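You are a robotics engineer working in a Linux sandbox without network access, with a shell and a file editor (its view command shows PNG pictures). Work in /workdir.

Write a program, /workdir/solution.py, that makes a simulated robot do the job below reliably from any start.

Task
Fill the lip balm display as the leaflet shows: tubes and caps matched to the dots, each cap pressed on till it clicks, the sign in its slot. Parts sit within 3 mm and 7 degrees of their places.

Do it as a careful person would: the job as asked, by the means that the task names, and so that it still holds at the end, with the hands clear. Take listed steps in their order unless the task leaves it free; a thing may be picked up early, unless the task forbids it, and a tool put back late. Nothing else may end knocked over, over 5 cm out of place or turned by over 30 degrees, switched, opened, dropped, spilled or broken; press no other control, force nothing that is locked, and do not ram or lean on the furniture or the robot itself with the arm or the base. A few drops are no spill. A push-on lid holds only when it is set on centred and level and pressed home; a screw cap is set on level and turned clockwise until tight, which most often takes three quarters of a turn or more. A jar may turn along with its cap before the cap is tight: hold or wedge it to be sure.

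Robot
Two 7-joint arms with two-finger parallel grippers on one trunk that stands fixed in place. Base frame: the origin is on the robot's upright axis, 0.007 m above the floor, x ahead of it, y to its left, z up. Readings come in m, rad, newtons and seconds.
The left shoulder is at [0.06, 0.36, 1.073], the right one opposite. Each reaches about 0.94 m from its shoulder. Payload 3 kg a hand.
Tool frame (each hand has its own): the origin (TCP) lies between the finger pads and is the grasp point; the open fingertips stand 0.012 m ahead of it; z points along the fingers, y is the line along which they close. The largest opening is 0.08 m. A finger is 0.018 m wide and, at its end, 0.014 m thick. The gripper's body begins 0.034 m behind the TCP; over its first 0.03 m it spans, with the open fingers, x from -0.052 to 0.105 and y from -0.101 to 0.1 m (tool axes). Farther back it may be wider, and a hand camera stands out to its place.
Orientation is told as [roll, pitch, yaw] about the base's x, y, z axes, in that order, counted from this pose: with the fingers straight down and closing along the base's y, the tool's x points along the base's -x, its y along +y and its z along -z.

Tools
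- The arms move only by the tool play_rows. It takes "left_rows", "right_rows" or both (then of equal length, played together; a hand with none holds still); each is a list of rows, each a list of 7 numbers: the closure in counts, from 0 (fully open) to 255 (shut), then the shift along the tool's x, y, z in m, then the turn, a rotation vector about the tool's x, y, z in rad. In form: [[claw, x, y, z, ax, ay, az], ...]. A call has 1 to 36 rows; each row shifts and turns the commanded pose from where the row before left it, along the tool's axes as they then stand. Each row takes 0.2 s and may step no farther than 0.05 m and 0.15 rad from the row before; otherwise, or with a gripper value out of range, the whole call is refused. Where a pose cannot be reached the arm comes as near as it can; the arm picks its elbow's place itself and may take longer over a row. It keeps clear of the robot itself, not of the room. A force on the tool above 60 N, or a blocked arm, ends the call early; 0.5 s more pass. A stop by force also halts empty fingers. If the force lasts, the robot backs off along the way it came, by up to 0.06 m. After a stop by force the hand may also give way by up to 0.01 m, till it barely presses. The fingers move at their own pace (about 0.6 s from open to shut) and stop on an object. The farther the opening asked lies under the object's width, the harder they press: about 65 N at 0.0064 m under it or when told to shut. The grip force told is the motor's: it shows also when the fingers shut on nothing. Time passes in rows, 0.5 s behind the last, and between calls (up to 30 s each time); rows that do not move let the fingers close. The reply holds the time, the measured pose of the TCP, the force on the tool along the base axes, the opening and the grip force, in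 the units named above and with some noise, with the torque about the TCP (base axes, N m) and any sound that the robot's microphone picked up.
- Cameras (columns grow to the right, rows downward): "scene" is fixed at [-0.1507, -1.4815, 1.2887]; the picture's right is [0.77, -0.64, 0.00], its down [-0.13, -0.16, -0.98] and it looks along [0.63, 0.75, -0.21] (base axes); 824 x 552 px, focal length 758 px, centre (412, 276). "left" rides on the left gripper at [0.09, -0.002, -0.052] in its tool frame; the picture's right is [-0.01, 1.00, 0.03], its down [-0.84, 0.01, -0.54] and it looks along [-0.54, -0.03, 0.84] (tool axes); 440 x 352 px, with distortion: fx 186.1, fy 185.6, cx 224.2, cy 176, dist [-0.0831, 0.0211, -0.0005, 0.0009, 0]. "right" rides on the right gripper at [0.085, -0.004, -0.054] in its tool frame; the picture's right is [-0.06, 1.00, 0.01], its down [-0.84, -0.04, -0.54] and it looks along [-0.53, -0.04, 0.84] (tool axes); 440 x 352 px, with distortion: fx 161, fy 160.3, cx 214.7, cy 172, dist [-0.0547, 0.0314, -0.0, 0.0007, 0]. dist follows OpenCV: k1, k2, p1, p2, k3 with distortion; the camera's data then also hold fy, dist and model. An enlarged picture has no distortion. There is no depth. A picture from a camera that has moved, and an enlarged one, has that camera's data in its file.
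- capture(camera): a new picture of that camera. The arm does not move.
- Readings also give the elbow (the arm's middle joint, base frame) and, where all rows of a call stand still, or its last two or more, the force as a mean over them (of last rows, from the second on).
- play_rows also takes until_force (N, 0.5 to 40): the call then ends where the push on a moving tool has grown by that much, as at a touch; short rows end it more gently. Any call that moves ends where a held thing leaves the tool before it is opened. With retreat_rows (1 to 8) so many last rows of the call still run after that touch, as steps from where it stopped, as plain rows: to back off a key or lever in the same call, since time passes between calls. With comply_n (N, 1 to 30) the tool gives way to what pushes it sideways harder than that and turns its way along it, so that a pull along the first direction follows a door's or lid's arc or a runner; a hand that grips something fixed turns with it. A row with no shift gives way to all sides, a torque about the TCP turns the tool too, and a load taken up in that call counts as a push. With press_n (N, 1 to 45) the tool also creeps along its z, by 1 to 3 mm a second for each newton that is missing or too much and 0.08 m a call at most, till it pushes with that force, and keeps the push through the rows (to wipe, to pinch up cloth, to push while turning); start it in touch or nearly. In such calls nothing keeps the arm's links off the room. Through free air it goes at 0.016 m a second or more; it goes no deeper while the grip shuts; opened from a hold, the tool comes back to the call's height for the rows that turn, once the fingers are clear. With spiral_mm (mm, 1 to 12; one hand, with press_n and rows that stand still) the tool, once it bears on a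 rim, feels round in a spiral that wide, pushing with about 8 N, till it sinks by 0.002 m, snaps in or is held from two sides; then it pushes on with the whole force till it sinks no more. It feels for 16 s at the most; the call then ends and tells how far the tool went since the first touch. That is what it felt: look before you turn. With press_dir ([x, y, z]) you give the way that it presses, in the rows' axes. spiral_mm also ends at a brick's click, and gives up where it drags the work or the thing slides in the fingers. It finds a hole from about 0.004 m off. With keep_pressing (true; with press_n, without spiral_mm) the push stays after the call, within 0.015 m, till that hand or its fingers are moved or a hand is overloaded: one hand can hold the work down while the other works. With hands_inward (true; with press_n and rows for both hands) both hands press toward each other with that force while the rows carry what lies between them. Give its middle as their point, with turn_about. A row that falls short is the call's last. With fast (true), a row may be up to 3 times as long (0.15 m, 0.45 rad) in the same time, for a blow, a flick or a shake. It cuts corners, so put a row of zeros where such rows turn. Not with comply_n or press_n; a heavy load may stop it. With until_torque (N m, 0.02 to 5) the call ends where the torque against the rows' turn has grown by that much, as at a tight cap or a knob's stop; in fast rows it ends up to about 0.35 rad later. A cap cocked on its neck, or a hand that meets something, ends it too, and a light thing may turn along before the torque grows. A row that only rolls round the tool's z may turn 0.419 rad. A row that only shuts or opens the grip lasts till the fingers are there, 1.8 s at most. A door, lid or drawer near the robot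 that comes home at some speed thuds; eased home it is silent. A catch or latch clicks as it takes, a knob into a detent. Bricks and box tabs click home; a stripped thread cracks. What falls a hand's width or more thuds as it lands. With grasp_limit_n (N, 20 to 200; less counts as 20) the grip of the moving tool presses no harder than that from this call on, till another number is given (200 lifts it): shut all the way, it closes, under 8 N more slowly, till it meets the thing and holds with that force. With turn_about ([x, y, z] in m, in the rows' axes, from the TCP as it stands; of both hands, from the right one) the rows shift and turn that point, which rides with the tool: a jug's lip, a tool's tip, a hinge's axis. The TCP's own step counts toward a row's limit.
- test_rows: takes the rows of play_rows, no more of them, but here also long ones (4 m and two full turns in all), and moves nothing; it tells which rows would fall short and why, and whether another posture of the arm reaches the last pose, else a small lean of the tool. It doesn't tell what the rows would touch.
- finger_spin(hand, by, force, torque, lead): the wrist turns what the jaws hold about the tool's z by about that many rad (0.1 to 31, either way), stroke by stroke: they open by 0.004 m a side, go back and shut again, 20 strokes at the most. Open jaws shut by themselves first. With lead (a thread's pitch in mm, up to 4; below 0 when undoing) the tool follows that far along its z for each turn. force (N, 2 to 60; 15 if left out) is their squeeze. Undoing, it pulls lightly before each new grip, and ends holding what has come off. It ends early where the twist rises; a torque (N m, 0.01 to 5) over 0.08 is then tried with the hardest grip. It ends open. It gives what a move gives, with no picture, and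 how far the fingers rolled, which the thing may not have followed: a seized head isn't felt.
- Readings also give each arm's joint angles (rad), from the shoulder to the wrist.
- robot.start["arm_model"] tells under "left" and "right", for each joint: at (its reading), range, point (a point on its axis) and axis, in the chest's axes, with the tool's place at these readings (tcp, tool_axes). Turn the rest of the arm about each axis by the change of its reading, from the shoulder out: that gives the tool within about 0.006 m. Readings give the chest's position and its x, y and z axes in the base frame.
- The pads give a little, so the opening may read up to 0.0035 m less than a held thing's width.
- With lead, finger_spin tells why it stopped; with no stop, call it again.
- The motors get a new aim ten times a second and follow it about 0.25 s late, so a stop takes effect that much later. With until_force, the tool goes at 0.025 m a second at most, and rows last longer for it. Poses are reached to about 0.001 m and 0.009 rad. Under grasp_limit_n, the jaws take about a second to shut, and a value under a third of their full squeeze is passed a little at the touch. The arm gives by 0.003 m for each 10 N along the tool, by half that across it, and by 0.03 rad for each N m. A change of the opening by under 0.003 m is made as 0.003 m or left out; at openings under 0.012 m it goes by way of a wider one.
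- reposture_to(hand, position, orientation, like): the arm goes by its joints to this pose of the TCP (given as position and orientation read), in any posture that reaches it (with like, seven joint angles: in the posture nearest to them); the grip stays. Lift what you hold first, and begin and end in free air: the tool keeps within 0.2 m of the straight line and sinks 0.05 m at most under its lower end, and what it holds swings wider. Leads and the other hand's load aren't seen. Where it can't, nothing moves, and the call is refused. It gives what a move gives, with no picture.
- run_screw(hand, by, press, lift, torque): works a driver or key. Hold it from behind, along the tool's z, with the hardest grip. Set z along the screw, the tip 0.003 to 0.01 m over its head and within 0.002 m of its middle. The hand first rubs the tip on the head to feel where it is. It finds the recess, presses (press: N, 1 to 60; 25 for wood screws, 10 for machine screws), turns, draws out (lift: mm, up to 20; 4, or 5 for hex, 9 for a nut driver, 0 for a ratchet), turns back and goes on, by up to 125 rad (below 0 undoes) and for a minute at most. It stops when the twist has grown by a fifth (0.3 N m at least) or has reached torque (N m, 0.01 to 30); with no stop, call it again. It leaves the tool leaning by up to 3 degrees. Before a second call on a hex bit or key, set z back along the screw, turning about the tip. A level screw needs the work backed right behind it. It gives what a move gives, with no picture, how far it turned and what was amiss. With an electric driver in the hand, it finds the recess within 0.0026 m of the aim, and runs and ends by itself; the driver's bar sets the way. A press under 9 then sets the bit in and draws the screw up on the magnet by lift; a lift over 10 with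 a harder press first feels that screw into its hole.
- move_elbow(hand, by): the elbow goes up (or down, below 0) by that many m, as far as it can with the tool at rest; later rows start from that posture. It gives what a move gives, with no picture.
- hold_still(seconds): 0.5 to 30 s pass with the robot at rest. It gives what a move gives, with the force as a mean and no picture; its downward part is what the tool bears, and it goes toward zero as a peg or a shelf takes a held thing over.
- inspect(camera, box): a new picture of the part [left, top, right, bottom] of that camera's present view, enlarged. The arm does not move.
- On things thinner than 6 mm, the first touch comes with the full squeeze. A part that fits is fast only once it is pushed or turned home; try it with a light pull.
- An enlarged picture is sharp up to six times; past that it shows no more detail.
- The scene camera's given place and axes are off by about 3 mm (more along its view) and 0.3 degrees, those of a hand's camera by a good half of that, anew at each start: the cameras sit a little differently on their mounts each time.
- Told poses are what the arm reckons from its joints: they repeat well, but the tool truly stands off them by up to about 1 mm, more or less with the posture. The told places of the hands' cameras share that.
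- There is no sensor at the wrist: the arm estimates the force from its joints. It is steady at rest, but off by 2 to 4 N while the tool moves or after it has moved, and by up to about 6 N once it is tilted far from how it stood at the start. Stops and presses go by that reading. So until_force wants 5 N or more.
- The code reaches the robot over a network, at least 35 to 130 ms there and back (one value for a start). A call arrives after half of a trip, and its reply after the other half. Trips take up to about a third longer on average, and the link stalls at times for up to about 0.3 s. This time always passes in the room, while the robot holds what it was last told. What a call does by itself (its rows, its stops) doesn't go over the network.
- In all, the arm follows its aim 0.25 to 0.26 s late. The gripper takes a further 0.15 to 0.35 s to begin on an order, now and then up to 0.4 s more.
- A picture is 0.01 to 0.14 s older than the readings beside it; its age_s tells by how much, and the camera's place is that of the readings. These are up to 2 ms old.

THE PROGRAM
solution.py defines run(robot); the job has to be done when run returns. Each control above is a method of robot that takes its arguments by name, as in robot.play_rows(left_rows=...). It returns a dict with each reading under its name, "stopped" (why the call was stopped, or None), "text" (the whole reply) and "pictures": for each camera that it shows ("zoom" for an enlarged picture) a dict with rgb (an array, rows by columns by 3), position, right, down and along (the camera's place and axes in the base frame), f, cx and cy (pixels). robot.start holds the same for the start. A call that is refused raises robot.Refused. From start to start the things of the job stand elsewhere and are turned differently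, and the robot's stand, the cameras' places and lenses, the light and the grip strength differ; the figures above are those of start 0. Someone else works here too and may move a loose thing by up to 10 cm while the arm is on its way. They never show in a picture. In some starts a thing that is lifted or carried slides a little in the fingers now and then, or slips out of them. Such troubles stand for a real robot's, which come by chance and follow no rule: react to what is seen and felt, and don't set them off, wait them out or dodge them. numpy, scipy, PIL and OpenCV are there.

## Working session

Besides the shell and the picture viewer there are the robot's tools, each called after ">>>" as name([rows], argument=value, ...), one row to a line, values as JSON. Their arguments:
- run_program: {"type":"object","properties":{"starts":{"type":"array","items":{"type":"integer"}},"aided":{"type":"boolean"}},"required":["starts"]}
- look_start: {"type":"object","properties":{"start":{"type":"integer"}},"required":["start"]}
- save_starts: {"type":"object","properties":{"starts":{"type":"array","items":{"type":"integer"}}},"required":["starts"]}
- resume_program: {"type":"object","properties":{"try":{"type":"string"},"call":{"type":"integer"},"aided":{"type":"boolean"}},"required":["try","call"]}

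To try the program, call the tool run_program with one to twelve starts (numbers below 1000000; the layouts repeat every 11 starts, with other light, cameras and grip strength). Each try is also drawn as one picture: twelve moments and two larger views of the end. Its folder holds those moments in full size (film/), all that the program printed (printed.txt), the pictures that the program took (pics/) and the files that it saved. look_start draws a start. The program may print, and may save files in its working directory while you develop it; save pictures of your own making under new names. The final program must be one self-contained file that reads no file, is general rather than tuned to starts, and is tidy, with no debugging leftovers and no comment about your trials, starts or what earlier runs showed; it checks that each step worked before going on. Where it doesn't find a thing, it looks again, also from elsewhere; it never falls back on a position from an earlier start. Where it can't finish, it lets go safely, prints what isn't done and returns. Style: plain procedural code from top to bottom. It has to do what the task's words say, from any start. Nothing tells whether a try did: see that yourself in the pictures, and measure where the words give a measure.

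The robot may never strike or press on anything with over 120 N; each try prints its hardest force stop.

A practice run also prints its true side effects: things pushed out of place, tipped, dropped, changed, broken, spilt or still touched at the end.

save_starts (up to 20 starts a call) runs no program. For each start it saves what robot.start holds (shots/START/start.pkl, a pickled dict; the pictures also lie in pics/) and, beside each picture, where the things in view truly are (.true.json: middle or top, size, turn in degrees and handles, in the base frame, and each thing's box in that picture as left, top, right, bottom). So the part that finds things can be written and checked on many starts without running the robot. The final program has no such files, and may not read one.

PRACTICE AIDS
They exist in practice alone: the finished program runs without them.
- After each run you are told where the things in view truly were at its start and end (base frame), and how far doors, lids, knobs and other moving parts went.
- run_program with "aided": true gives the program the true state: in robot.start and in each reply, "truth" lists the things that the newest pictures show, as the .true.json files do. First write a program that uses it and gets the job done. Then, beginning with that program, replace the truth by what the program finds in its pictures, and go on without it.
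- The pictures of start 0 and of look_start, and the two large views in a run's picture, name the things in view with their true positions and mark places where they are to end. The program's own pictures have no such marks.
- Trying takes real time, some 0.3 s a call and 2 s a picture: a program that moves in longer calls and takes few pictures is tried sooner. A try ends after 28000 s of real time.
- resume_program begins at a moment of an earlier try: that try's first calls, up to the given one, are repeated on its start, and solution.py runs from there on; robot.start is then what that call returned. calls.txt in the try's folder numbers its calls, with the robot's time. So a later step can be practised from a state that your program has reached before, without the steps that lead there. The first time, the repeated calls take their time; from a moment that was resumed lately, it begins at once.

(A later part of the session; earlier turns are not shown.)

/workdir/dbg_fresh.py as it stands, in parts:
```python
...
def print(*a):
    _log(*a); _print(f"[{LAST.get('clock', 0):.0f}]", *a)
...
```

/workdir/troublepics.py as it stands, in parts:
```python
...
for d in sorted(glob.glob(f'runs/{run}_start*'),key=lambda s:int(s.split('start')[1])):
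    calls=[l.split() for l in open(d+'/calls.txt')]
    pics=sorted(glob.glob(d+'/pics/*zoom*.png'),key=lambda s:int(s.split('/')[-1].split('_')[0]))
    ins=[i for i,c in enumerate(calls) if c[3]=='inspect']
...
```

```bash
cd /workdir && sed -n 1555,1900p solution.py; sed -n 2255,2312p solution.py
```

```text
    return sorted(goals, key=lambda goal: goal[0])


# ---------------------------------------------------------------- picking up

def look_at(robot, arm, things, margin=0.01):
    """A picture that frames these things, given as pairs (thing, pose)."""
    return look(robot, arm, np.concatenate([placed(pose, bounds_of(thing)) for thing, pose in things]), margin)


def follow(thing, grasp, before):
    """A grasp that was made for a thing's earlier pose, brought to where the thing is now known to be."""
    now = world["loose"][thing]
    point = (0, 0, LENGTH[thing[0]] / 2) if thing == SIGN else in_frame(before, grasp)[0] * UP / size(1)
    was, has_become = (complex(*pose[1][:2, 1 if thing == SIGN else 2]) for pose in (before, now))
    if abs(was) > 0.5:
        grasp = turned_about(grasp, placed(before, point), np.angle(has_become / was) * UP)
    return shifted(grasp, placed(now, point) - placed(before, point))


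def mark_bump(arm, width):
    """Count the place of the fingertips as clutter from now on, so that the next grasp is another one."""
    tips = np.array(list(product((-0.006, 0, 0.006), (-width / 2 - 0.007, width / 2 + 0.007), (0.011, 0.013))))
    world["bumps"] += list(arm["at"][0] + tips @ arm["at"][1].T)


def approach(robot, arm, thing, grasp, width):
    """Bring the open hand down to a grasp, looking twice on the way, and correct it by what is seen."""
    make_ready(robot, arm, width)
    travel(robot, arm, grasp)
    pose = world["loose"][thing]
    around = pose[0] + 0.03 * UP + corners((-0.08, -0.08, 0), (0.08, 0.08, 0))
    review([look(robot, arm, np.r_[around, placed(pose, bounds_of(thing))])], pose[0])
    grasp, pose = follow(thing, grasp, pose), world["loose"][thing]
    if clearance(arm, grasp, width, obstacles(pose[0], thing)) < 0.5 * MM:
        raise RuntimeError(f"there is no room for the hand at the {named(thing)}")
    heights = arm["aim"][0][2] - 0.01, grasp[0][2] + 0.06, grasp[0][2] + 0.03
    move(robot, arm, [raised_to(arm, grasp, height) for height in heights], 0.03)
    view = look_at(robot, arm, [(thing, pose)], 0.015)
    # The sign is seen edge on from here, so a single fit could catch on its lettering.
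    starts = [shifted(pose, off * MM * pose[1][:, 0]) for off in ((0, 2.5, -2.5, 5, -5) if thing == SIGN else (0,))]
    seen, share = max((fit_resting([view], thing, start, 0.005) for start in starts), key=lambda each: each[1])
    arm["in_doubt"] = share < 0.6 or not is_upright(pose)
    if share > 0.35:
        world["loose"][thing] = seen
    elif thing == SIGN or presence([view], thing, pose) is not None:
        raise RuntimeError(f"the {named(thing)} is not under the hand")
    grasp = follow(thing, grasp, pose)
    play(robot, arm, [(arm["aim"][0] + (grasp[0] - arm["at"][0]) * (1, 1, 0) - 0.004 * UP, grasp[1])], still=1)
    highest = grasp[0][2] + 3 * MM
    if thing[0] == "cap" and is_upright(pose):
        # Fingertips that come down on a low holder can still take a standing cap by its top.
        highest = pose[0][2] + size(CAP_LENGTH) + 8 * MM
    if lower_till_touch(robot, arm, arm["aim"][0][2] - grasp[0][2], 8) and arm["at"][0][2] > highest:
        mark_bump(arm, width)
        raise RuntimeError(f"the hand met something on its way down to the {named(thing)}")


def let_go(robot, arm, width):
    arm["held"] = None
    set_fingers(robot, arm, width)


def grip(robot, arm, thing, in_hand):
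    """Shut the fingers and check that the thing is between them."""
    open_width = arm["width"]
    if thing == SIGN:
        # Shut briskly, so that the tipping sign has no time to sink between the pads.
        set_fingers(robot, arm, 0.0, grasp_limit_n=200)
    set_fingers(robot, arm, 0.0, grasp_limit_n=22)
    least, most = (0.3 * MM, 0.009) if thing == SIGN else span_of(thing, in_hand) + np.array([-0.005, 0.002])
    if not least < arm["width"] < most:
        mark_bump(arm, open_width)
        let_go(robot, arm, open_width)
        raise RuntimeError(f"the fingers did not close on the {named(thing)}")
    arm.update(held=thing, in_hand=in_hand)


def take(robot, arm, part):
    """Grip the part, which centres and straightens it between the pads, and lift it."""
    pose = in_frame(arm["at"], world["loose"][part])
    axis = unit(pose[1][:, 2] * ((0, 1, 0) if is_by_ends(pose) else (1, 0, 1)))
    foot = middle_of(part, pose) * (1, 0, 1) - size(LENGTH[part[0]] / 2) * axis
    grip(robot, arm, part, (foot, axes_along(axis)))
    del world["loose"][part]
    move(robot, arm, [shifted(arm["aim"], 0.03 * UP)], 0.006)


def neighbours(part):
    """The loose parts that may be in the way at a part or at its place, nearest first."""
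    places = np.array([middle_of(part, world["loose"][part]), seat_of(part)[0]])
    distances = {other: np.linalg.norm((middle_of(other, pose) - places)[:, :2], axis=1).min()
                 for other, pose in world["loose"].items() if other not in (part, SIGN)}
    return sorted((other for other in distances if distances[other] < 0.11), key=distances.get)


def choose_pick(candidates):
    """Which part to pick up and how: (cost, arm, pose, opening, part, whether it goes straight to its place).

    A part goes by way of the mat if no one grasp serves for the whole way.  If no candidate can be grasped at all,
    a neighbour is put aside.
    """
    plans = []
    for part in candidates:
        upright, relays = is_upright(world["loose"][part]), world["relayed"].count(part)
        plans.append((*plan_part(part, [(0, seat_of(part))]), part, True))
        if plans[-1][0] > 6:
            goals = [(cost + 20 * relays * (is_upright(goal) == upright), goal) for cost, goal in mat_goals(part)]
            plans.append((*plan_part(part, goals[:1] if upright else goals), part, False))
        if min(plan[0] for plan in plans) < (4 + 8 * bool(relays) if upright else 40):
            break
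    for part in neighbours(candidates[0]):
        if min(plan[0] for plan in plans) == np.inf and world["relayed"].count(part) < 2:
            plans.append((*plan_part(part, mat_goals(part)), part, False))
    return min(plans, key=lambda plan: plan[0])


def pick_part(robot, candidates):
    """Pick up one of these parts.  Fallen ones and those that were put down on the way come first."""
    cost, arm, grasp, width, part, direct = choose_pick(
        sorted(candidates, key=lambda each: (is_upright(world["loose"][each]), each not in world["relayed"])))
    if cost == np.inf:
        raise RuntimeError("no grasp was found for the " + " or the ".join(named(each) for each in candidates))
    approach(robot, arm, part, grasp, width)
    arm["tries_left"] = 2 if direct else 0
    take(robot, arm, part)


# ---------------------------------------------------------------- putting in tubes and caps

def measure_in_hand(arm, view):
    """Find how a part sits between the pads, which may have let it slide.  Returns whether it was seen."""
    thing, hidden = arm["held"], hidden_test(arm["held"])
    before = from_frame(view["tool"], arm["in_hand"])
    pads, axes = view["tool"][0] + PAD_MIDDLE * MM * view["tool"][1][:, 2], view["tool"][1]

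    def adjusted(pose, numbers):
        return shifted(turned_about(pose, pads, numbers[3] * axes[:, 1]), axes @ numbers[:3])

    # A cap is so short that a swing looks much like a shift; it is only reckoned with when there is a reason.
    swings = (0, -8, 8, -20, 20) if thing[0] == "tube" or arm["in_doubt"] else (0,)
    results = []
    for swing, slide in product(swings, (0, 3.5, 7, 12, -5)):
        start = adjusted(before, (0, 0, slide * MM, swing * DEG))
        spread = (2 if arm["in_doubt"] else 0.6) * MM, 0.5 * MM, 2 * MM, 0.08 if swing else 0.004
        numbers, share, _ = fit_outline([view], lambda n, _: outline_of(thing, adjusted(start, n), view, start),
                                        spread, 0.003, hidden)
        results.append((share - 0.25 * (swing != 0), adjusted(start, numbers)))
        if share > 0.75:
            break
    share, pose = max(results, key=lambda each: each[0])
    if share > 0.3:
        arm["in_hand"] = in_frame(view["tool"], pose)
    return share > 0.3


def straight_over(arm, point):
    """The tool's pose that brings the held part upright with its lower end at this point."""
    axes = arm["aim"][1]
    axis = axes @ arm["in_hand"][1][:, 2]
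    if angle_between(axis, UP) > 1.2 * DEG:
        axes = rotation_between(axis, UP) @ axes
    return point - axes @ arm["in_hand"][0], axes


def carry_over(robot, arm, goals):
    """Carry the held part to above the best of the goals.  Returns that goal and the tool's pose for it."""
    part = arm["held"]
    _, goal, tool = best_goal(arm, part, arm["in_hand"], goals, around_goal(part, goals[0][1]))
    if tool is None:
        raise RuntimeError(f"the {named(part)} cannot be put in place as it is held")
    park(robot, other_arm(arm))
    travel(robot, arm, tool)
    return goal, tool


def check_stand(view):
    """Measure the stand anew.  Returns whether it is still where the hand was sent for it."""
    gone = follow_stand([view])
    if gone is None:
        raise RuntimeError("the stand is not seen")
    return gone < 0.008


def measure_standing(view, thing):
    """The pose of a tube or a cap in the display, where it may lean a little."""
    start = shifted(seat_of(thing), (thing[0] == "cap") * size(CAP_PROUD) * UP)
    pose, share = fit_pose([view], thing, start, (0.6 * MM, 0.6 * MM, 2 * MM), (0.02, 0.02, 0), 0.005)
    if thing[0] == "cap":
        # A cap's ends show poorly against its tube and under a sheen, so its colour tells whether it is there.
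        share = presence([view], thing, pose) or 0
    if share > 0.35 and is_in_place(thing, pose):
        return pose
    if world["missed"].count(thing) < 2:
        world["missed"].append(thing)
        world["done"].discard(thing)
        raise RuntimeError(f"the {named(thing)} is not seen in its place")
    return start


def mouth_of(thing, view=None):
    """Where a part's lower end goes in: the hole's mouth for a tube, the top of its tube for a cap."""
    tube = "tube", thing[1]
    if thing == tube:
        return placed(world["stand"], HOLES[thing[1]])
    return placed(measure_standing(view, tube) if view else seat_of(tube), (0, 0, TUBE_LENGTH))


def line_up(robot, arm):
    """Hold the part just over its hole or tube, correcting by sight.  Returns that mouth's place."""
    thing, tube = arm["held"], ("tube", arm["held"][1])
    for _ in range(3):
        move(robot, arm, [straight_over(arm, mouth_of(thing) + 0.008 * UP)], 0.03)
        view = look_at(robot, arm, [(STAND, world["stand"]), (thing, held_pose(arm))], 0.0)
        if not check_stand(view):
            raise RuntimeError("the stand has moved")
        if thing != tube:
            view = look_at(robot, arm, [(thing, held_pose(arm)), (tube, seat_of(tube))], 0.004)
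        if not measure_in_hand(arm, view):
            raise RuntimeError(f"the {named(thing)} is not seen in the hand")
        mouth = mouth_of(thing, view)
        off = mouth - held_pose(arm)[0]
        if angle_between(held_pose(arm)[1][:, 2], UP) < 2.5 * DEG and -0.012 < off[2] < -0.004:
            break
    for _ in range(2):
        off = mouth - held_pose(arm)[0]
        if np.linalg.norm(off[:2]) > 0.2 * MM:
            play(robot, arm, [shifted(arm["aim"], off * (1, 1, 0) - 1.6 * MM * UP)], still=2)
    return mouth


def push_in(robot, arm, mouth, depth):
    """Lower the held part till it touches.  Returns whether it went in below the mouth by about this depth."""
    for force in (6, 10):
        lower_till_touch(robot, arm, held_pose(arm)[0][2] - mouth[2] + depth + 4 * MM, force)
        reached = mouth[2] - held_pose(arm)[0][2]
        if reached < 2 * MM or reached > depth - 2.5 * MM:
            break
    return reached > depth - 5 * MM


def feel_in(robot, arm):
    """Search for the opening in a small spiral under a light push."""
    play(robot, arm, [], still=3, press_n=9, spiral_mm=3, press_dir=(-UP @ arm["aim"][1]).tolist())
    arm["aim"] = arm["at"][0], arm["aim"][1]


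def fit_part(robot, arm):
    """Put the held tube into its hole, or the held cap on its tube, and let go."""
    thing = arm["held"]
    for _ in range(3):
        carry_over(robot, arm, [(0, seat_of(thing))])
        view = look_at(robot, arm, [(STAND, world["stand"]), (thing, held_pose(arm))])
        measure_in_hand(arm, view)
        if check_stand(view):
            break
    review([view], seat_of(thing)[0])
    depth = size(HOLE_DEPTH if thing[0] == "tube" else TUBE_LENGTH - TUBE_BODY - CAP_PROUD)
    for attempt in range(4):
        mouth, clicks = line_up(robot, arm), world["clicks"]
        if push_in(robot, arm, mouth, depth):
            break
        if attempt:
            feel_in(robot, arm)
            if push_in(robot, arm, mouth, depth):
                break
        rise(robot, arm, max(mouth[2] - held_pose(arm)[0][2], 0) + 0.01)
        arm["in_doubt"] = True
    else:
        raise RuntimeError(f"the {named(thing)} would not go in")
    let_go(robot, arm, span_of(thing, arm["in_hand"]) + RELEASE_SPARE)
    world["done"].add(thing)
    if world["clicks"] > clicks:
        world["clicked"].add(thing)
    rise(robot, arm, 0.035)
    if is_finished(thing):
        confirm_seated(robot, arm, thing)


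def confirm_seated(robot, arm, thing):
    """Look whether a tube or cap is down in its place.  Returns its pose."""
    return measure_standing(look_at(robot, arm, [(thing, seat_of(thing))], 0.018), thing)


def press_cap(robot, cap):
    """Press a cap down with the shut fingertips, harder in stages, till it clicks."""
    _, arm, tool = plan_press(cap)
    if tool is None:
        raise RuntimeError(f"the {named(cap)} cannot be reached for pressing")
    park(robot, other_arm(arm))
    arm["claw"], above = claw_for(size(2 * CAP_RADIUS) + RELEASE_SPARE), shifted(tool, 0.03 * UP)
    shift, turning = in_frame(arm["aim"], above)
    if np.linalg.norm(shift) > 0.03 or Rotation.from_matrix(turning).magnitude() > 0.3:
        travel(robot, arm, tool)
    move(robot, arm, [above], 0.03)
    top = (0, 0, CAP_LENGTH)
    tool = shifted(tool, placed(confirm_seated(robot, arm, cap), top) - placed(seat_of(cap), top))
    arm["claw"], clicks = 255, world["clicks"]
    move(robot, arm, [above, above, shifted(tool, 0.004 * UP)], 0.01)
    if arm["width"] > 3 * MM:
        set_fingers(robot, arm, 0.0)
    if not lower_till_touch(robot, arm, 0.018, 6):
        raise RuntimeError(f"the fingertips missed the {named(cap)}")
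    start, down = arm["aim"], (-UP @ arm["aim"][1]).tolist()
    for force in (13, 21, 29, 37, 45, 45, None):
        if world["clicks"] > clicks:
            break
        # The arm bends under the load, which would carry the fingertips aside.
        steady = shifted(arm["aim"], (start[0] - arm["at"][0]) * (1, 1, 0))
        if force is None:
            play(robot, arm, [shifted(steady, -0.006 * UP)], 0.001, still=2)
        elif play(robot, arm, [steady], still=2, press_n=force, press_dir=down):
            break
    eased = shifted(start, 0.8 * MM * max(arm["force"][2], 0) * UP)
    play(robot, arm, [eased, shifted(eased, 0.03 * UP)], 0.012, still=2)
    if world["clicks"] == clicks:
        raise RuntimeError(f"the {named(cap)} did not click")
    world["clicked"].add(cap)


def set_down(robot, arm):
    """Stand the held part on a free place of the mat, or lay it there if the grasp allows no more, and let go."""
    part = arm["held"]
    goal, tool = carry_over(robot, arm, mat_goals(part))
    if is_upright(goal):
        for height, margin in ((0.009, 0.03), (0.005, 0.015)):
            measure_in_hand(arm, look_at(robot, arm, [(part, held_pose(arm))], margin))
            move(robot, arm, [straight_over(arm, goal[0] + height * UP)], 0.03)
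    else:
        move(robot, arm, [shifted(tool, 0.012 * UP)], 0.03)
    for force in (5, 8):
        lower_till_touch(robot, arm, lowest(part, held_pose(arm)) - world["mat"] + 0.005, force)
        if lowest(part, held_pose(arm)) < world["mat"] + 2 * MM:
            break
    world["loose"][part] = np.r_[held_pose(arm)[0][:2], goal[0][2]], goal[1]
    world["relayed"].append(part)
    world["surveyed"] = is_upright(goal) and not (arm["in_doubt"] and part[0] == "cap")
    let_go(robot, arm, span_of(part, arm["in_hand"]) + PICK_SPARE)
    rise(robot, arm, 0.035)


# ---------------------------------------------------------------- putting in the sign

def pick_sign(robot):
    """Pinch the sign and draw it straight up.  If it binds in its holder, ease it to and fro."""
    cost, arm, grasp, in_hand = plan_sign()

# ---------------------------------------------------------------- the job

def is_finished(thing):
    return thing in world["done"] and (thing[0] != "cap" or thing in world["clicked"])


def unfinished():
    """What is still to do in each of the leaflet's steps, leaving out the steps that are complete."""
    steps = [[thing for thing in step if not is_finished(thing)] for step in LEAFLET_STEPS]
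    return [step for step in steps if step]


def work_on(robot, things):
    """Take one of these things a stage further toward its place."""
    holder = next((arm for arm in arms.values() if arm["held"]), None)
    unpressed = [thing for thing in things if thing in world["done"]]
    found = [thing for thing in things if thing in world["loose"]]
    if holder and holder["held"] == SIGN:
        at_slot, _ = best_lean(holder, holder["in_hand"], obstacles(seat_of(SIGN)[0], SIGN))
        if at_slot > least_slot_cost() + HANDOVER_COST:
            hand_over(robot, holder)
        else:
            insert_sign(robot, holder)
            confirm_sign(robot, other_arm(holder))
    elif holder and holder["held"] in things and holder["tries_left"]:
        holder["tries_left"] -= 1
        fit_part(robot, holder)
    elif holder:
        set_down(robot, holder)
    elif unpressed:
        press_cap(robot, unpressed[0])
    elif found == [SIGN] and angle_between(world["loose"][SIGN][1][:, 2], UP) < 25 * DEG:
        pick_sign(robot)
    elif found == [SIGN]:
        recover_sign(robot)
    elif found:
        pick_part(robot, sorted(found, key=lambda thing: thing not in world["relayed"]))
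    else:
        raise RuntimeError("not found: " + ", ".join(named(thing) for thing in things))


def draw_back(robot):
    """Lift both hands and take them back from the work."""
    for arm in sorted(arms.values(), key=lambda each: each["at"][0][0]):
        try:
            park(robot, arm)
        except (RuntimeError, robot.Refused) as trouble:
            print("Trouble while drawing back:", trouble)


def run(robot):
    # The mat's height and the kit's scale begin as rough guesses, which the first survey replaces.
    world.update(mat=0.75, scale=1.0, offset=np.zeros(3), stand=None, table_edge=None, surveyed=False, far=0.0,
                 clicks=0, loose={}, done=set(), clicked=set(), relayed=[], missed=[], bumps=[], pushed=[])
    start_arms(robot)
    fewest_left, stages, troubles = np.inf, 0, 0
    while stages < 40 and troubles < 10:
```

```bash
cd /workdir && cat build.sh; echo ----; cat src/debug.py; echo ----; cat src/fresh.txt; echo ----; cat src/force.txt; ls src; ls runs/066_start114/pics | tail -50
```

```text
#!/bin/bash
cd /workdir
cat src/p[0-9]*.py > core.py
cp core.py solution.py
if [ -n "$1" ]; then cat src/$1.py >> solution.py; fi
python3 -m py_compile solution.py
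----


# ================================================================ DEBUG (not part of the final program)
import pickle, time, traceback, copy
np.set_printoptions(precision=2, suppress=True, linewidth=200)
SNAPS, TRUTHS, LAST = [], [], {}
LOG, MOVES = open('log.txt', 'w'), open('moves.txt', 'w')
_print = print
def _log(*a): _print(f"[{LAST.get('clock', 0):.0f}]", *a, file=LOG, flush=True)
def print(*a):
    _log(*a); _print(f"[{LAST.get('clock', 0):.0f}]", *a)
_note = note
def note(reply):
    LAST['clock'], LAST['reply'] = reply['clock'], reply
    if 'truth' in reply: LAST['truth'] = reply['truth']
    first = reply['text'].split('\n')
    odd = [l for l in first if any(k in l.lower() for k in ('snap', 'click', 'thud', 'sound', 'short', 'left the', 'leaves', 'crack', 'heard'))]
    if odd: _log('   REPLY', [l[:200] for l in odd])
    elif reply['stopped'] and 'force on the tool changed' not in reply['stopped']: _log('   STOP', reply['stopped'])
    _note(reply)
_look = look
def look(robot, arm, points, margin=0.01):
    v = _look(robot, arm, points, margin)
    SNAPS.append(copy.deepcopy(({k: x for k, x in world.items() if k != 'views'}, arms, arm['name'], traceback.extract_stack()[-3].name + '>' + traceback.extract_stack()[-2].name, LAST.get('clock'))))
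    TRUTHS.append(LAST.get('truth'))
    return v
def _wrap(name, show):
    f = globals()[name]
    def g(*a, **k):
        r = f(*a, **k)
        try:
            s = show(r, *a, **k)
            if s: _log(name, f'#{len(SNAPS) - 1}', s)
        except Exception as e: _log(name, 'show failed', repr(e))
        return r
    globals()[name] = g
def _survey_errors():
    T = LAST.get('all', {})
    out = []
    for th, p in world['loose'].items():
        c = placed(p, (0, 0, LENGTH[th[0]] / 2))
        ts = [np.array(t['centre']) for t in T.values() if th[0] in t['name']]
        if ts:
            e = min(np.linalg.norm(c - t) for t in ts)
            if e > 0.003: out.append((th, round(float(e) * 1e3, 1)))
    return out
def _tool(arm, pose):
    if pose is None: return 'None'
    z = pose[1][:, 2]
    return f"{arm['name']} p={pose[0] * 1e3} spin={np.degrees(sum(wrist_turn(arm, pose))):.0f} tilt={np.degrees(angle_between(z, -UP)):.0f} stretch={stretch(arm, pose[0], z):.3f}"
def _inhand(arm):
    p, R = arm['in_hand']; return f"in_hand={p * 1e3} ang={np.degrees(np.arctan2(R[0, 2], -R[2, 2])):.1f}"
_wrap('calibrate_camera', lambda r, robot, arm: f"{arm['name']} {arm['camera_shift'] * 1e3}")
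_survey = survey
def survey(robot):
    LAST['all'] = {}
    _survey(robot)
_wrap('survey', lambda r, robot: f"mat={world['mat']:.4f} k={world['scale']:.4f} stand={world['stand'][0] * 1e3} {np.degrees(yaw_of(world['stand'][1])):.1f} loose={len(world['loose'])} lying={[t for t, p in world['loose'].items() if not is_upright(p)]} errors={_survey_errors()}")
_wrap('plan_part', lambda r, thing, goal: f"{thing} {'mat' if goal[0][0] else 'seat'} cost={r[0]:.1f} {_tool(r[1], r[2])}")
_wrap('plan_press', lambda r, cap: f"{cap} cost={r[0]:.1f} {_tool(r[1], r[2])}")
_wrap('plan_sign', lambda r: f"cost={r[0]:.1f} {_tool(r[1], r[2])} {r[3][0] * 1e3} slot={best_lean(r[1], r[3], obstacles(seat_of(SIGN)[0], SIGN))}")
_wrap('take', lambda r, robot, arm, thing, in_hand=None: f"{thing} w={arm['width'] * 1e3:.1f} {_inhand(arm)}")
def _err(thing, pose):
    T = LAST.get('truth')
    if not T: return ''
    T = T['things'] if isinstance(T, dict) else T
    c = placed(pose, (0, 0, LENGTH[thing[0]] / 2))
    T = [t for t in T if thing[0] in t['name']]
    if not T: return ' no truth'
    t = min(T, key=lambda t: np.linalg.norm(c - t['centre']))
    return f" err={(c - t['centre']) * 1e3} true tilt={t.get('tilt')} mine={np.degrees(angle_between(pose[1][:, 2], UP)):.1f}"
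_wrap('measure_in_hand', lambda r, arm, view: f'{r} ' + _inhand(arm) + _err(arm['held'], held_pose(arm)))
_wrap('measure_sign_in_hand', lambda r, arm, view: f"{_inhand(arm)}" + _err(SIGN, held_pose(arm)))
_wrap('measure_near_end', lambda r, arm, view: f"{_inhand(arm)}")
_wrap('corner_depths', lambda r, robot, arm: f"{r * 1e3} at {(held_pose(arm)[0] - slot_entry(0, 0)[0]) @ world['stand'][1] * 1e3} F={arm['force']}")
_wrap('plan_take_over', lambda r, giver: f"cost={r[0]:.1f} {_tool(other_arm(giver), tool_holding(held_pose(giver), r[1]))} giver {_tool(giver, giver['at'])}")
_wrap('hand_over', lambda r, robot, giver: f"w={other_arm(giver)['width']}")
_wrap('enter_slot', lambda r, robot, arm, lean, aside: f"{r} lean={lean / DEG:.0f} aside={aside}")
_wrap('line_up', lambda r, robot, arm: f"off={(held_pose(arm)[0] - r) * 1e3} vs seat={(r - mouth_of(arm['held'])) * 1e3} {_tool(arm, arm['at'])}")
_wrap('push_in', lambda r, robot, arm, mouth, depth: f"{r} off={(held_pose(arm)[0] - mouth) / world['scale'] * 1e3} F={arm['force']}")
_wrap('find_things', lambda r, views, last: f'{r:.2f} views={len(views)}')
_wrap('set_down', lambda r, robot, arm: f"{world['loose'][world['relayed'][-1]][0] * 1e3}")
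_wrap('insert_sign', lambda r, robot, arm: f"{(world['loose'][SIGN][0] - seat_of(SIGN)[0]) @ world['stand'][1] * 1e3} F={arm['force']}")
_wrap('pick_sign', lambda r, robot: str([(a['width'], a['force']) for a in arms.values() if a['held']]))
_wrap('find_clutter', lambda r, views: f'{len(r)}')
_wrap('is_wound_up', lambda r, arm: r and f"{arm['name']} {arm['joints']}")
_wrap('carry_over', lambda r, robot, arm, goals: len(goals) > 1 and f"{r[0][0] * 1e3} axis={r[0][1][:, 2]} {_tool(arm, r[1])}")
def _sg(p): return f"{middle_of(SIGN, p) * 1e3} head={np.degrees(np.arctan2(p[1][1, 2], p[1][0, 2])):.0f} slant={np.degrees(angle_between(p[1][:, 2], UP)):.0f} off={off_lane(p)[0] / DEG:.0f},{off_lane(p)[1] * 1e3:.0f}"
_wrap('plan_push', lambda r, pose: f"{_sg(pose)} cost={r[0]:.3f} {_tool(r[1], r[2][0])} -> {r[2][-1][0] * 1e3} expect {_sg(r[3])}")
_wrap('find_sign', lambda r, views, last: r[0] and not is_upright(r[0]) and f"{r[1]:.2f} {_sg(r[0])}")
_wrap('feel_table_edge', lambda r, robot, arm, y: f"{r:.4f} y={y:.3f}")
_wrap('pinch_overhang', lambda r, robot, arm, grasp, in_hand: f"{grasp[0] * 1e3} w={arm['width']}")
_wrap('feel_in', lambda r, robot, arm: 'spiral')
_wrap('confirm_seated', lambda r, robot, arm, thing: f"{thing} {(r[0] - seat_of(thing)[0]) * 1e3} {np.degrees(r[1][:2, 2])}")
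_wrap('press_cap', lambda r, robot, cap: f"{cap} ok")
_wrap('confirm_sign', lambda r, robot, w: 'done' if SIGN in world['done'] else f"not right {(world['loose'][SIGN][0] - seat_of(SIGN)[0]) * 1e3} {np.degrees(world['loose'][SIGN][1][:2, 2])}")
_play = play
def play(robot, arm, poses, step=0.046, still=0, **options):
    want = (poses or [arm['aim']])[-1]
    try: r = _play(robot, arm, poses, step, still, **options)
    finally:
        rep = LAST['reply']; st = traceback.extract_stack()
        extra = [l for l in rep['text'].split('\n') if not l.startswith(('left_', 'right_', 'clock', 'chest'))]
        _print(f"[{LAST['clock']:.1f}] {'>'.join(s.name for s in st[-4:-1] if s.name != 'g')} {arm['name'][0]} at={arm['at'][0] * 1e3} miss={(arm['at'][0] - want[0]) * 1e3} {np.degrees(Rotation.from_matrix(arm['at'][1] @ want[1].T).as_rotvec()).round(1)} F={arm['force']} T={np.array(rep[arm['name'] + '_ft_torque'])} w={arm['width'] * 1e3:.1f} g={rep[arm['name'] + '_gripper_force']} q={np.array(rep[arm['name'] + '_joint angles'])} {extra}", file=MOVES, flush=True)
    if 'press_n' in options: _log('   press', options['press_n'], arm['force'], arm['at'][0] * 1e3)
    return r
_run = run
class _Robot:
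    def __init__(self, robot): self.robot = robot
    def __getattr__(self, name): return getattr(self.robot, name)
    def inspect(self, **k):
        r = self.robot.inspect(**k)
        LAST['truth'] = T = r.get('truth')
        if T:
            for t in (T['things'] if isinstance(T, dict) else T): LAST.setdefault('all', {})[t['name'], tuple(t['centre'])] = t
        return r
def run(robot):
    t = time.time()
    try: _run(_Robot(robot))
    finally:
        pickle.dump(SNAPS, open('snaps.pkl', 'wb')); pickle.dump(TRUTHS, open('truths.pkl', 'wb')); _log('real', round(time.time() - t), 'cpu', round(time.process_time()), 'pictures', len(SNAPS))
# deliberate drops (development only)
DROPS = {}
_take2 = take
def take(robot, arm, thing, in_hand=None):
    _take2(robot, arm, thing)
    LAST['takes'] = LAST.get('takes', 0) + 1
    if DROPS.get('when', lambda n, thing: False)(LAST['takes'], thing): LAST['drop'] = arm['name']
_travel = travel
def travel(robot, arm, pose):
    LAST['armed'] = LAST.get('drop') == arm['name']
    try: _travel(robot, arm, pose)
    finally: LAST['armed'] = False
def _play_rows(self, **k):
    key = str(LAST.get('drop')) + '_rows'
    if not (LAST.get('armed') and key in k): return self.robot.play_rows(**k)
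    rng = LAST.setdefault('rng', np.random.default_rng(int(world['mat'] * 1e7) + DROPS.get('seed', 0)))
    LAST['drop'] = None
    rows = [list(r) for r in k[key]]
    i = int(rng.integers(1, max(min(len(rows) - 4, 26), 2)))
    rows = rows[:i + 3]
    for r in rows[i:]: r[0] = 170
    r = dict(self.robot.play_rows(**{key: rows + [[170] + [0] * 6] * 2 + [[255] + [0] * 6] * 3}))
    r['stopped'] = 'the held thing left the tool (test)'; r['text'] += '\nthe held thing left the tool (test)'
    _log('DROP at', np.array(r[key[:-5] + '_position']) * 1e3)
    return r
_Robot.play_rows = _play_rows
_wrap('views_of_stand', lambda r, robot, views: f'{len(r)}')
_wrap('measure_kit', lambda r, views: f"{r} {world['offset'] * 1e3}")
----
# resume shim: start afresh from any moment (development only)
LEAFLET_STEPS[:] = [[SIGN]]
_start_arms = start_arms
def start_arms(robot):
    s = dict(robot.robot.start)
    _log(sorted(s))
    s.setdefault('arm_model', {n: {'point': [[0.06, y, 0.0]]} for n, y in (('left', 0.36), ('right', -0.36))})
    s.setdefault('chest position', [0, 0, 1.0729])
    s['pictures'] = {n: robot.capture(camera=n)['pictures'][n] for n in ('left', 'right')}
    robot.start = s
    _start_arms(robot)
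    arms['left']['first_joints'] = np.array([0.323, 0.042, 0.096, 2.168, -0.005, 0.932, 0.421])
    arms['right']['first_joints'] = np.array([0.127, -0.379, 0.126, 2.562, 0.056, 0.958, 0.211])
_measure_kit = measure_kit
def measure_kit(views):
    r = _measure_kit(views)
    if r:
        world['done'] |= {(k, c) for k in ('tube', 'cap') for c in HOLES}
        world['clicked'] |= {('cap', c) for c in HOLES}
    return r
----

# force unusual cap grasps (development only)
FORCED = {'blue': (26, 14), 'purple': (26, 21.5), 'pink': (0, 21.5)}
_part_grasps = part_grasps
def part_grasps(part, upright):
    if part[0] != 'cap' or not upright or part[1] not in FORCED: return _part_grasps(part, upright)
    sweep, height = FORCED[part[1]]
    return [(0, grasp_at((0, way * sweep, height), tool_axes(0, t * DEG))) for t in sorted(range(-65, 60, 5), key=abs) for way in (-1, 1)]
debug.py
force.txt
fresh.txt
limit.txt
p1_head.py
p2_world.py
p3_motion.py
p4_vision.py
p5_find.py
p6_plan.py
p7_parts.py
p8_sign.py
p8_tfallen.py
p9_job.py
signdrop.txt
341_zoom.json
341_zoom.png
342_zoom.json
342_zoom.png
350_zoom.json
350_zoom.png
355_zoom.json
355_zoom.png
358_zoom.json
358_zoom.png
365_zoom.json
365_zoom.png
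367_zoom.json
367_zoom.png
368_zoom.json
368_zoom.png
375_zoom.json
375_zoom.png
378_zoom.json
378_zoom.png
380_zoom.json
380_zoom.png
387_zoom.json
387_zoom.png
389_zoom.json
389_zoom.png
390_zoom.json
390_zoom.png
399_zoom.json
399_zoom.png
405_zoom.json
405_zoom.png
407_zoom.json
407_zoom.png
418_zoom.json
418_zoom.png
422_zoom.json
422_zoom.png
424_zoom.json
424_zoom.png
425_zoom.json
425_zoom.png
429_zoom.json
429_zoom.png
432_zoom.json
432_zoom.png
434_zoom.json
434_zoom.png
437_zoom.json
437_zoom.png
```

```bash
cd /workdir && cat > t_gap.py <<'E'
import glob,cv2,numpy as np,sys
d='runs/066_start114'
calls=[l.split() for l in open(d+'/calls.txt')]
pics=sorted(glob.glob(d+'/pics/*zoom*.png'),key=lambda s:int(s.split('/')[-1].split('_')[0]))
ins=[i+1 for i,c in enumerate(calls) if c[3]=='inspect']
m=dict(zip(ins,pics))
ims=[]
for c in (313,315,322,324,325,332,343,345,346,354,388,391):
    im=cv2.imread(m[c]); print(c,m[c],im.shape)
    im=cv2.resize(im,(480,384)); cv2.putText(im,str(c),(5,20),0,0.7,(0,0,255),2); ims.append(im)
cv2.imwrite('v/gap114.png',np.vstack([np.hstack(ims[i:i+4]) for i in range(0,12,4)]))
E
python3 t_gap.py; grep -h "heard" runs/053_*/moves.txt | sed -E 's/^\[[0-9.]+\] ([^ ]+) .*(heard[^]]*).*/\1 \2/' | sed -E 's/[0-9.]+/N/g' | sort | uniq -c | sort -rn | head -30
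```

```text
313 runs/066_start114/pics/355_zoom.png (351, 440, 3)
315 runs/066_start114/pics/358_zoom.png (351, 440, 3)
322 runs/066_start114/pics/365_zoom.png (351, 440, 3)
324 runs/066_start114/pics/367_zoom.png (351, 440, 3)
325 runs/066_start114/pics/368_zoom.png (351, 440, 3)
332 runs/066_start114/pics/375_zoom.png (351, 440, 3)
343 runs/066_start114/pics/387_zoom.png (351, 440, 3)
345 runs/066_start114/pics/389_zoom.png (351, 440, 3)
346 runs/066_start114/pics/390_zoom.png (351, 440, 3)
354 runs/066_start114/pics/399_zoom.png (351, 440, 3)
388 runs/066_start114/pics/434_zoom.png (351, 440, 3)
391 runs/066_start114/pics/437_zoom.png (351, 440, 3)
     69 work_on>press_cap heard: snap'
      6 press_cap>lower_till_touch heard: snap', "stopped in row N (left hand): the force on the tool changed by as much as was asked; the commanded pose now lies on the row's line, as far along as the tool got"
      5 press_cap>lower_till_touch heard: snap', "stopped in row N (right hand): the force on the tool changed by as much as was asked; the commanded pose now lies on the row's line, as far along as the tool got"
      1 travel>travel>move heard: thud', 'stopped in row N (left hand): the held thing left the tool; the commanded pose is now the measured one'
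```

View /workdir/v/gap114.png

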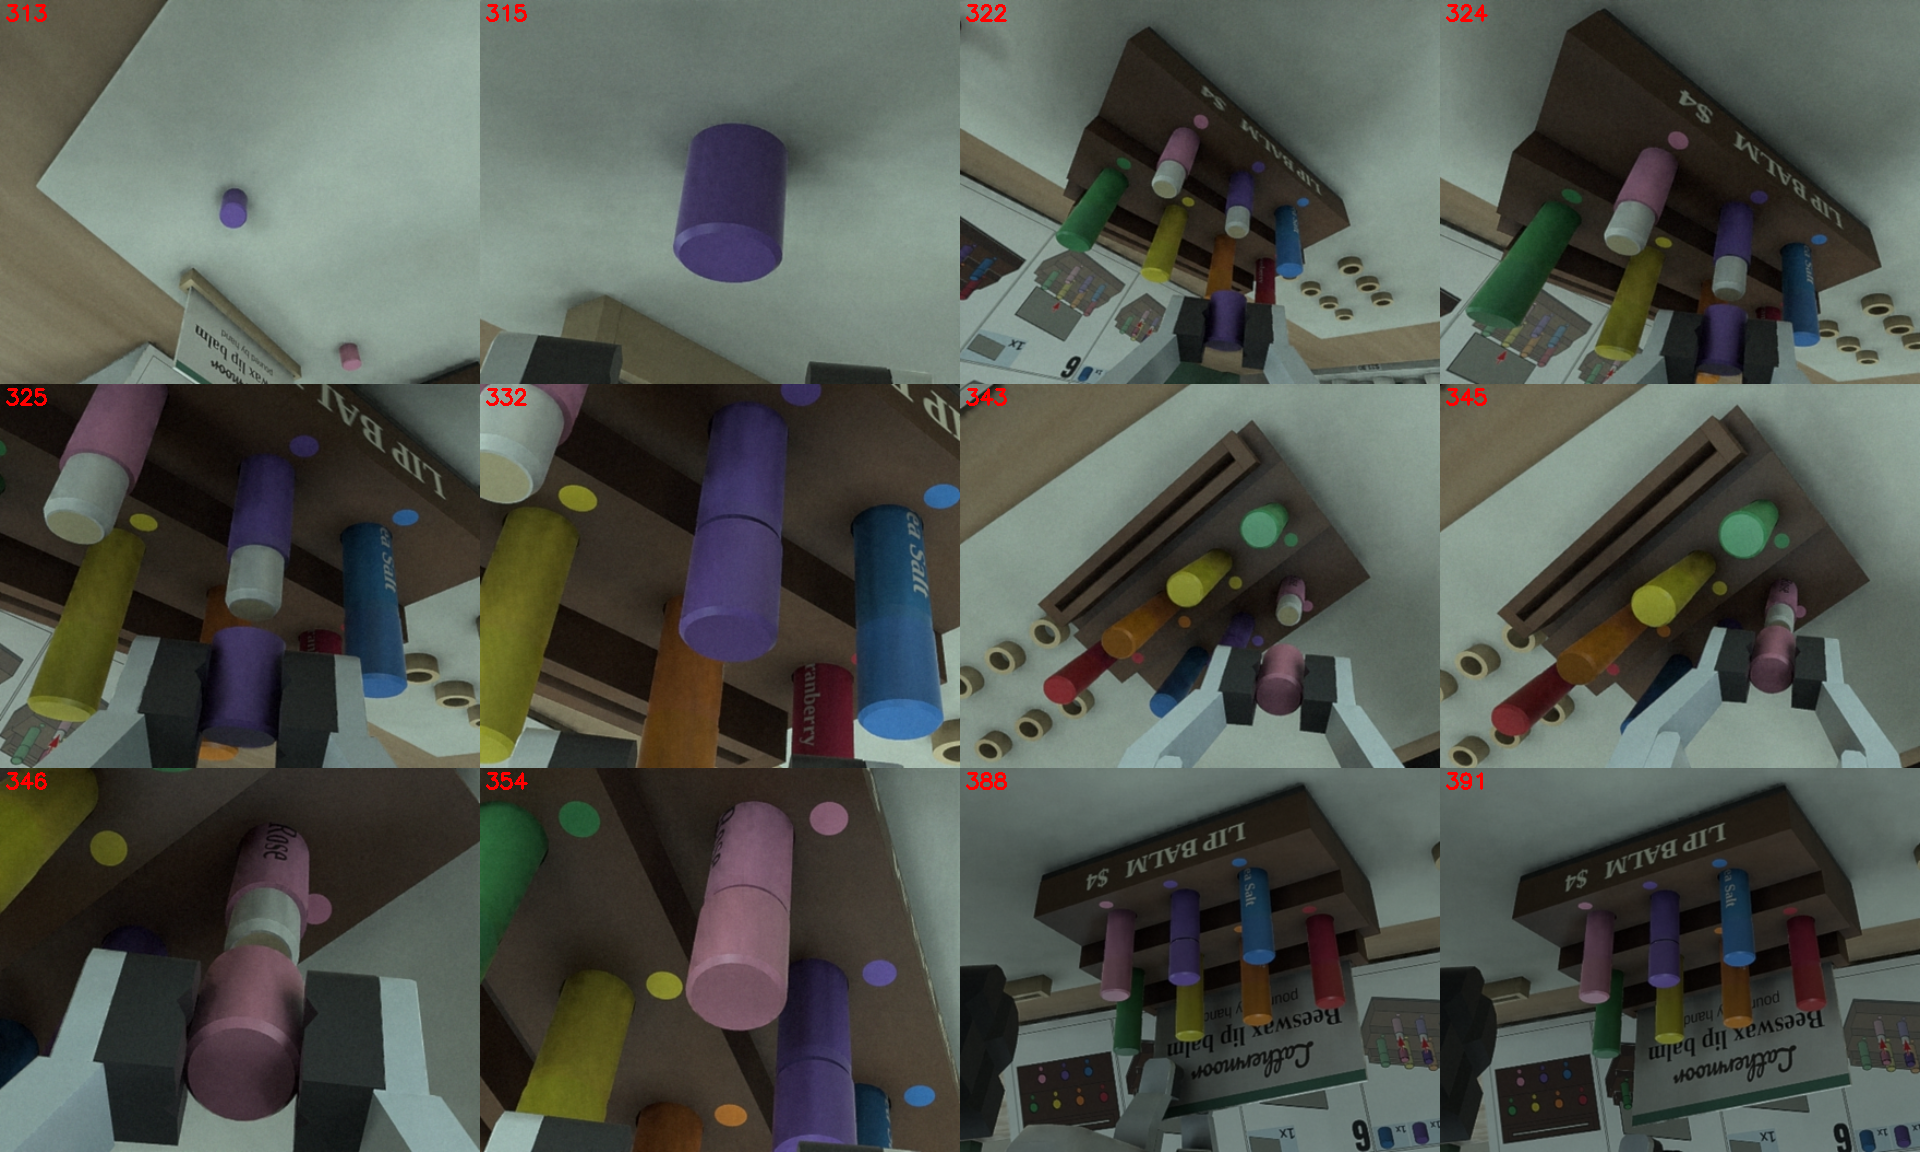

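```bash
cd /workdir && cat > solution.py <<'E'
def run(robot):
    print(robot.start["text"])
E
grep -l "heard" runs/*/moves.txt | wc -l; grep -H "heard: snap" runs/*/moves.txt | grep -v press_cap | cut -c1-420
```

```text
54
```

>>> resume_program(try="066_start114", call=328)

```text
start 114: the program ran to its end; ended at 478 s after 0 calls; force stops 0; side effects: wj balm purple cap is still touched; picture: runs/067_start114/film.png
truly, at the start (base frame, m): lip balm display stand middle [0.789, -0.059, 0.768], turned -88.0 degrees; open lip balm tube middle [0.775, 0.138, 0.77], turned 13.0 degrees; open lip balm tube middle [0.836, 0.194, 0.77], turned -87.0 degrees; open lip balm tube middle [0.835, 0.128, 0.77], turned 104.0 degrees; open lip balm tube middle [0.791, 0.224, 0.77], turned 121.0 degrees; open lip balm tube middle [0.826, 0.099, 0.77], turned -141.0 degrees; open lip balm tube middle [0.846, 0.243, 0.77], turned 126.0 degrees; open lip balm tube middle [0.747, 0.11, 0.77], turned 33.0 degrees; header sign middle [0.851, -0.303, 0.781], turned 84.0 degrees; lip balm cap middle [0.784, -0.276, 0.75], turned 54.0 degrees; lip balm cap middle [0.774, -0.344, 0.75], turned -77.0 degrees; lip balm cap middle [0.73, -0.301, 0.75], turned -96.0 degrees; lip balm cap middle [0.737, -0.222, 0.75], turned -64.0 degrees; lip balm cap middle [0.724, -0.357, 0.75], turned 82.0 degrees; lip balm cap middle [0.783, -0.385, 0.75], turned 115.0 degrees; lip balm cap middle [0.807, -0.226, 0.75], turned 74.0 degrees
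truly, at the end (base frame, m): lip balm display stand middle [0.789, -0.059, 0.768], turned -88.0 degrees; open lip balm tube middle [0.795, 0.002, 0.795], turned -17.0 degrees; open lip balm tube middle [0.797, -0.039, 0.795], turned -148.0 degrees; open lip balm tube middle [0.799, -0.079, 0.795], turned 144.0 degrees; open lip balm tube middle [0.801, -0.12, 0.795], turned 141.0 degrees; open lip balm tube middle [0.756, -0.019, 0.781], turned -92.0 degrees; open lip balm tube middle [0.757, -0.06, 0.781], turned 113.0 degrees; open lip balm tube middle [0.759, -0.102, 0.781], turned 40.0 degrees; header sign middle [0.851, -0.303, 0.781], turned 84.0 degrees; lip balm cap middle [0.795, 0.002, 0.821], turned 84.0 degrees; lip balm cap middle [0.797, -0.039, 0.821], turned 4.0 degrees; lip balm cap middle [0.799, -0.079, 0.821], turned -95.0 degrees; lip balm cap middle [0.801, -0.12, 0.821], turned -76.0 degrees; lip balm cap middle [0.756, -0.019, 0.807], turned 32.0 degrees; lip balm cap middle [0.757, -0.06, 0.808], turned 115.0 degrees; lip balm cap middle [0.807, -0.226, 0.75], turned 74.0 degrees
clock: 477.5
left_position: [0.5995, 0.4296, 1.0396]
left_orientation: [-0.005, -0.002, -0.007]
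left_ft_force: [2.5, -0.3, -2.7]
left_ft_torque: [-0.11, 0.16, 0.03]
left_width: 0.0198
left_gripper_force: 0.1
left_joint angles: [0.113, 0.023, -0.244, 2.128, 0.012, 0.991, -0.145]
left_elbow: [0.149, 0.3701, 1.387]
right_position: [0.7553, -0.0606, 0.8145]
right_orientation: [0.002, -0.266, 0.702]
right_ft_force: [1.2, -1.1, 7.1]
right_ft_torque: [0.05, 0.05, 0.17]
right_width: 0.0148
right_gripper_force: 22.8
right_joint angles: [0.25, 0.883, 0.178, 1.506, -0.089, 0.513, -0.284]
right_elbow: [0.3431, -0.2729, 1.211]
right joints allow a turn about the tool's z of: [2.793, -3.84]
chest position: [-0.0001, 0.0001, 1.0729]
chest axes: [[1.0, 0.0, 0.0001], [0.0, 1.0, 0.0], [-0.0001, 0.0, 1.0]]
head pan, tilt: [-0.065, 0.723]
```

>>> resume_program(try="066_start114", call=329)

```text
start 114: the program ran to its end; ended at 480 s after 0 calls; force stops 0; side effects: none; picture: runs/068_start114/film.png
truly, at the start (base frame, m): lip balm display stand middle [0.789, -0.059, 0.768], turned -88.0 degrees; open lip balm tube middle [0.775, 0.138, 0.77], turned 13.0 degrees; open lip balm tube middle [0.836, 0.194, 0.77], turned -87.0 degrees; open lip balm tube middle [0.835, 0.128, 0.77], turned 104.0 degrees; open lip balm tube middle [0.791, 0.224, 0.77], turned 121.0 degrees; open lip balm tube middle [0.826, 0.099, 0.77], turned -141.0 degrees; open lip balm tube middle [0.846, 0.243, 0.77], turned 126.0 degrees; open lip balm tube middle [0.747, 0.11, 0.77], turned 33.0 degrees; header sign middle [0.851, -0.303, 0.781], turned 84.0 degrees; lip balm cap middle [0.784, -0.276, 0.75], turned 54.0 degrees; lip balm cap middle [0.774, -0.344, 0.75], turned -77.0 degrees; lip balm cap middle [0.73, -0.301, 0.75], turned -96.0 degrees; lip balm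 cap middle [0.737, -0.222, 0.75], turned -64.0 degrees; lip balm cap middle [0.724, -0.357, 0.75], turned 82.0 degrees; lip balm cap middle [0.783, -0.385, 0.75], turned 115.0 degrees; lip balm cap middle [0.807, -0.226, 0.75], turned 74.0 degrees
truly, at the end (base frame, m): lip balm display stand middle [0.789, -0.059, 0.768], turned -88.0 degrees; open lip balm tube middle [0.795, 0.002, 0.795], turned -17.0 degrees; open lip balm tube middle [0.797, -0.039, 0.795], turned -148.0 degrees; open lip balm tube middle [0.799, -0.079, 0.795], turned 144.0 degrees; open lip balm tube middle [0.801, -0.12, 0.795], turned 141.0 degrees; open lip balm tube middle [0.756, -0.019, 0.781], turned -92.0 degrees; open lip balm tube middle [0.757, -0.06, 0.781], turned 113.0 degrees; open lip balm tube middle [0.759, -0.102, 0.781], turned 40.0 degrees; header sign middle [0.851, -0.303, 0.781], turned 84.0 degrees; lip balm cap middle [0.795, 0.002, 0.821], turned 84.0 degrees; lip balm cap middle [0.797, -0.039, 0.821], turned 4.0 degrees; lip balm cap middle [0.799, -0.079, 0.821], turned -95.0 degrees; lip balm cap middle [0.801, -0.12, 0.821], turned -76.0 degrees; lip balm cap middle [0.756, -0.019, 0.807], turned 32.0 degrees; lip balm cap middle [0.757, -0.06, 0.808], turned 115.0 degrees; lip balm kit board middle [0.746, -0.065, 0.743], turned -96.0 degrees
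clock: 479.5
left_position: [0.5997, 0.4296, 1.0395]
left_orientation: [-0.005, -0.002, -0.007]
left_ft_force: [2.6, -0.2, -2.7]
left_mean force: [2.47, -0.18, -2.75]
left_ft_torque: [-0.14, 0.18, 0.03]
left_width: 0.0198
left_gripper_force: 0.0
left_joint angles: [0.113, 0.023, -0.244, 2.128, 0.012, 0.993, -0.145]
left_elbow: [0.1491, 0.3701, 1.387]
right_position: [0.7551, -0.0608, 0.8148]
right_orientation: [0.004, -0.263, 0.701]
right_ft_force: [1.8, -1.3, 2.0]
right_mean force: [1.72, -1.25, 2.06]
right_ft_torque: [0.09, 0.06, 0.13]
right_width: 0.0205
right_gripper_force: 0.0
right_joint angles: [0.25, 0.881, 0.178, 1.504, -0.089, 0.517, -0.284]
right_elbow: [0.3429, -0.273, 1.2109]
right joints allow a turn about the tool's z of: [2.793, -3.84]
chest position: [0.0, 0.0001, 1.0729]
chest axes: [[1.0, 0.0, 0.0], [0.0, 1.0, 0.0], [0.0, 0.0, 1.0]]
head pan, tilt: [-0.065, 0.723]
heard: snap
```

>>> resume_program(try="066_start114", call=330)

```text
start 114: the program ran to its end; ended at 481 s after 0 calls; force stops 0; side effects: none; picture: runs/069_start114/film.png
truly, at the start (base frame, m): lip balm display stand middle [0.789, -0.059, 0.768], turned -88.0 degrees; open lip balm tube middle [0.775, 0.138, 0.77], turned 13.0 degrees; open lip balm tube middle [0.836, 0.194, 0.77], turned -87.0 degrees; open lip balm tube middle [0.835, 0.128, 0.77], turned 104.0 degrees; open lip balm tube middle [0.791, 0.224, 0.77], turned 121.0 degrees; open lip balm tube middle [0.826, 0.099, 0.77], turned -141.0 degrees; open lip balm tube middle [0.846, 0.243, 0.77], turned 126.0 degrees; open lip balm tube middle [0.747, 0.11, 0.77], turned 33.0 degrees; header sign middle [0.851, -0.303, 0.781], turned 84.0 degrees; lip balm cap middle [0.784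, -0.276, 0.75], turned 54.0 degrees; lip balm cap middle [0.774, -0.344, 0.75], turned -77.0 degrees; lip balm cap middle [0.73, -0.301, 0.75], turned -96.0 degrees; lip balm cap middle [0.737, -0.222, 0.75], turned -64.0 degrees; lip balm cap middle [0.724, -0.357, 0.75], turned 82.0 degrees; lip balm cap middle [0.783, -0.385, 0.75], turned 115.0 degrees; lip balm cap middle [0.807, -0.226, 0.75], turned 74.0 degrees
truly, at the end (base frame, m): lip balm display stand middle [0.789, -0.059, 0.768], turned -88.0 degrees; open lip balm tube middle [0.795, 0.002, 0.795], turned -17.0 degrees; open lip balm tube middle [0.797, -0.039, 0.795], turned -148.0 degrees; open lip balm tube middle [0.799, -0.079, 0.795], turned 144.0 degrees; open lip balm tube middle [0.801, -0.12, 0.795], turned 141.0 degrees; open lip balm tube middle [0.756, -0.019, 0.781], turned -92.0 degrees; open lip balm tube middle [0.757, -0.06, 0.781], turned 113.0 degrees; open lip balm tube middle [0.759, -0.102, 0.781], turned 40.0 degrees; header sign middle [0.851, -0.303, 0.781], turned 84.0 degrees; lip balm cap middle [0.795, 0.002, 0.821], turned 84.0 degrees; lip balm cap middle [0.797, -0.039, 0.821], turned 4.0 degrees; lip balm cap middle [0.799, -0.079, 0.821], turned -95.0 degrees; lip balm cap middle [0.801, -0.12, 0.821], turned -76.0 degrees; lip balm cap middle [0.756, -0.019, 0.807], turned 32.0 degrees; lip balm cap middle [0.757, -0.06, 0.808], turned 115.0 degrees; lip balm cap middle [0.807, -0.226, 0.75], turned 74.0 degrees
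clock: 480.9
left_position: [0.5997, 0.4296, 1.0395]
left_orientation: [-0.005, -0.002, -0.007]
left_ft_force: [2.6, -0.6, -1.0]
left_mean force: [2.67, -0.49, -1.14]
left_ft_torque: [-0.12, 0.27, -0.01]
left_width: 0.0198
left_gripper_force: 0.0
left_joint angles: [0.113, 0.023, -0.244, 2.128, 0.012, 0.993, -0.145]
left_elbow: [0.1491, 0.3701, 1.387]
right_position: [0.7545, -0.0616, 0.8471]
right_orientation: [0.004, -0.263, 0.701]
right_ft_force: [1.4, 1.5, 1.8]
right_mean force: [1.35, 1.43, 1.91]
right_ft_torque: [-0.33, 0.11, 0.07]
right_width: 0.0205
right_gripper_force: 0.0
right_joint angles: [0.241, 0.819, 0.187, 1.527, -0.082, 0.559, -0.284]
right_elbow: [0.3339, -0.277, 1.2299]
right joints allow a turn about the tool's z of: [2.793, -3.84]
chest position: [0.0, 0.0001, 1.0729]
chest axes: [[1.0, 0.0, 0.0], [0.0, 1.0, 0.0], [0.0, 0.0, 1.0]]
head pan, tilt: [-0.065, 0.723]
```

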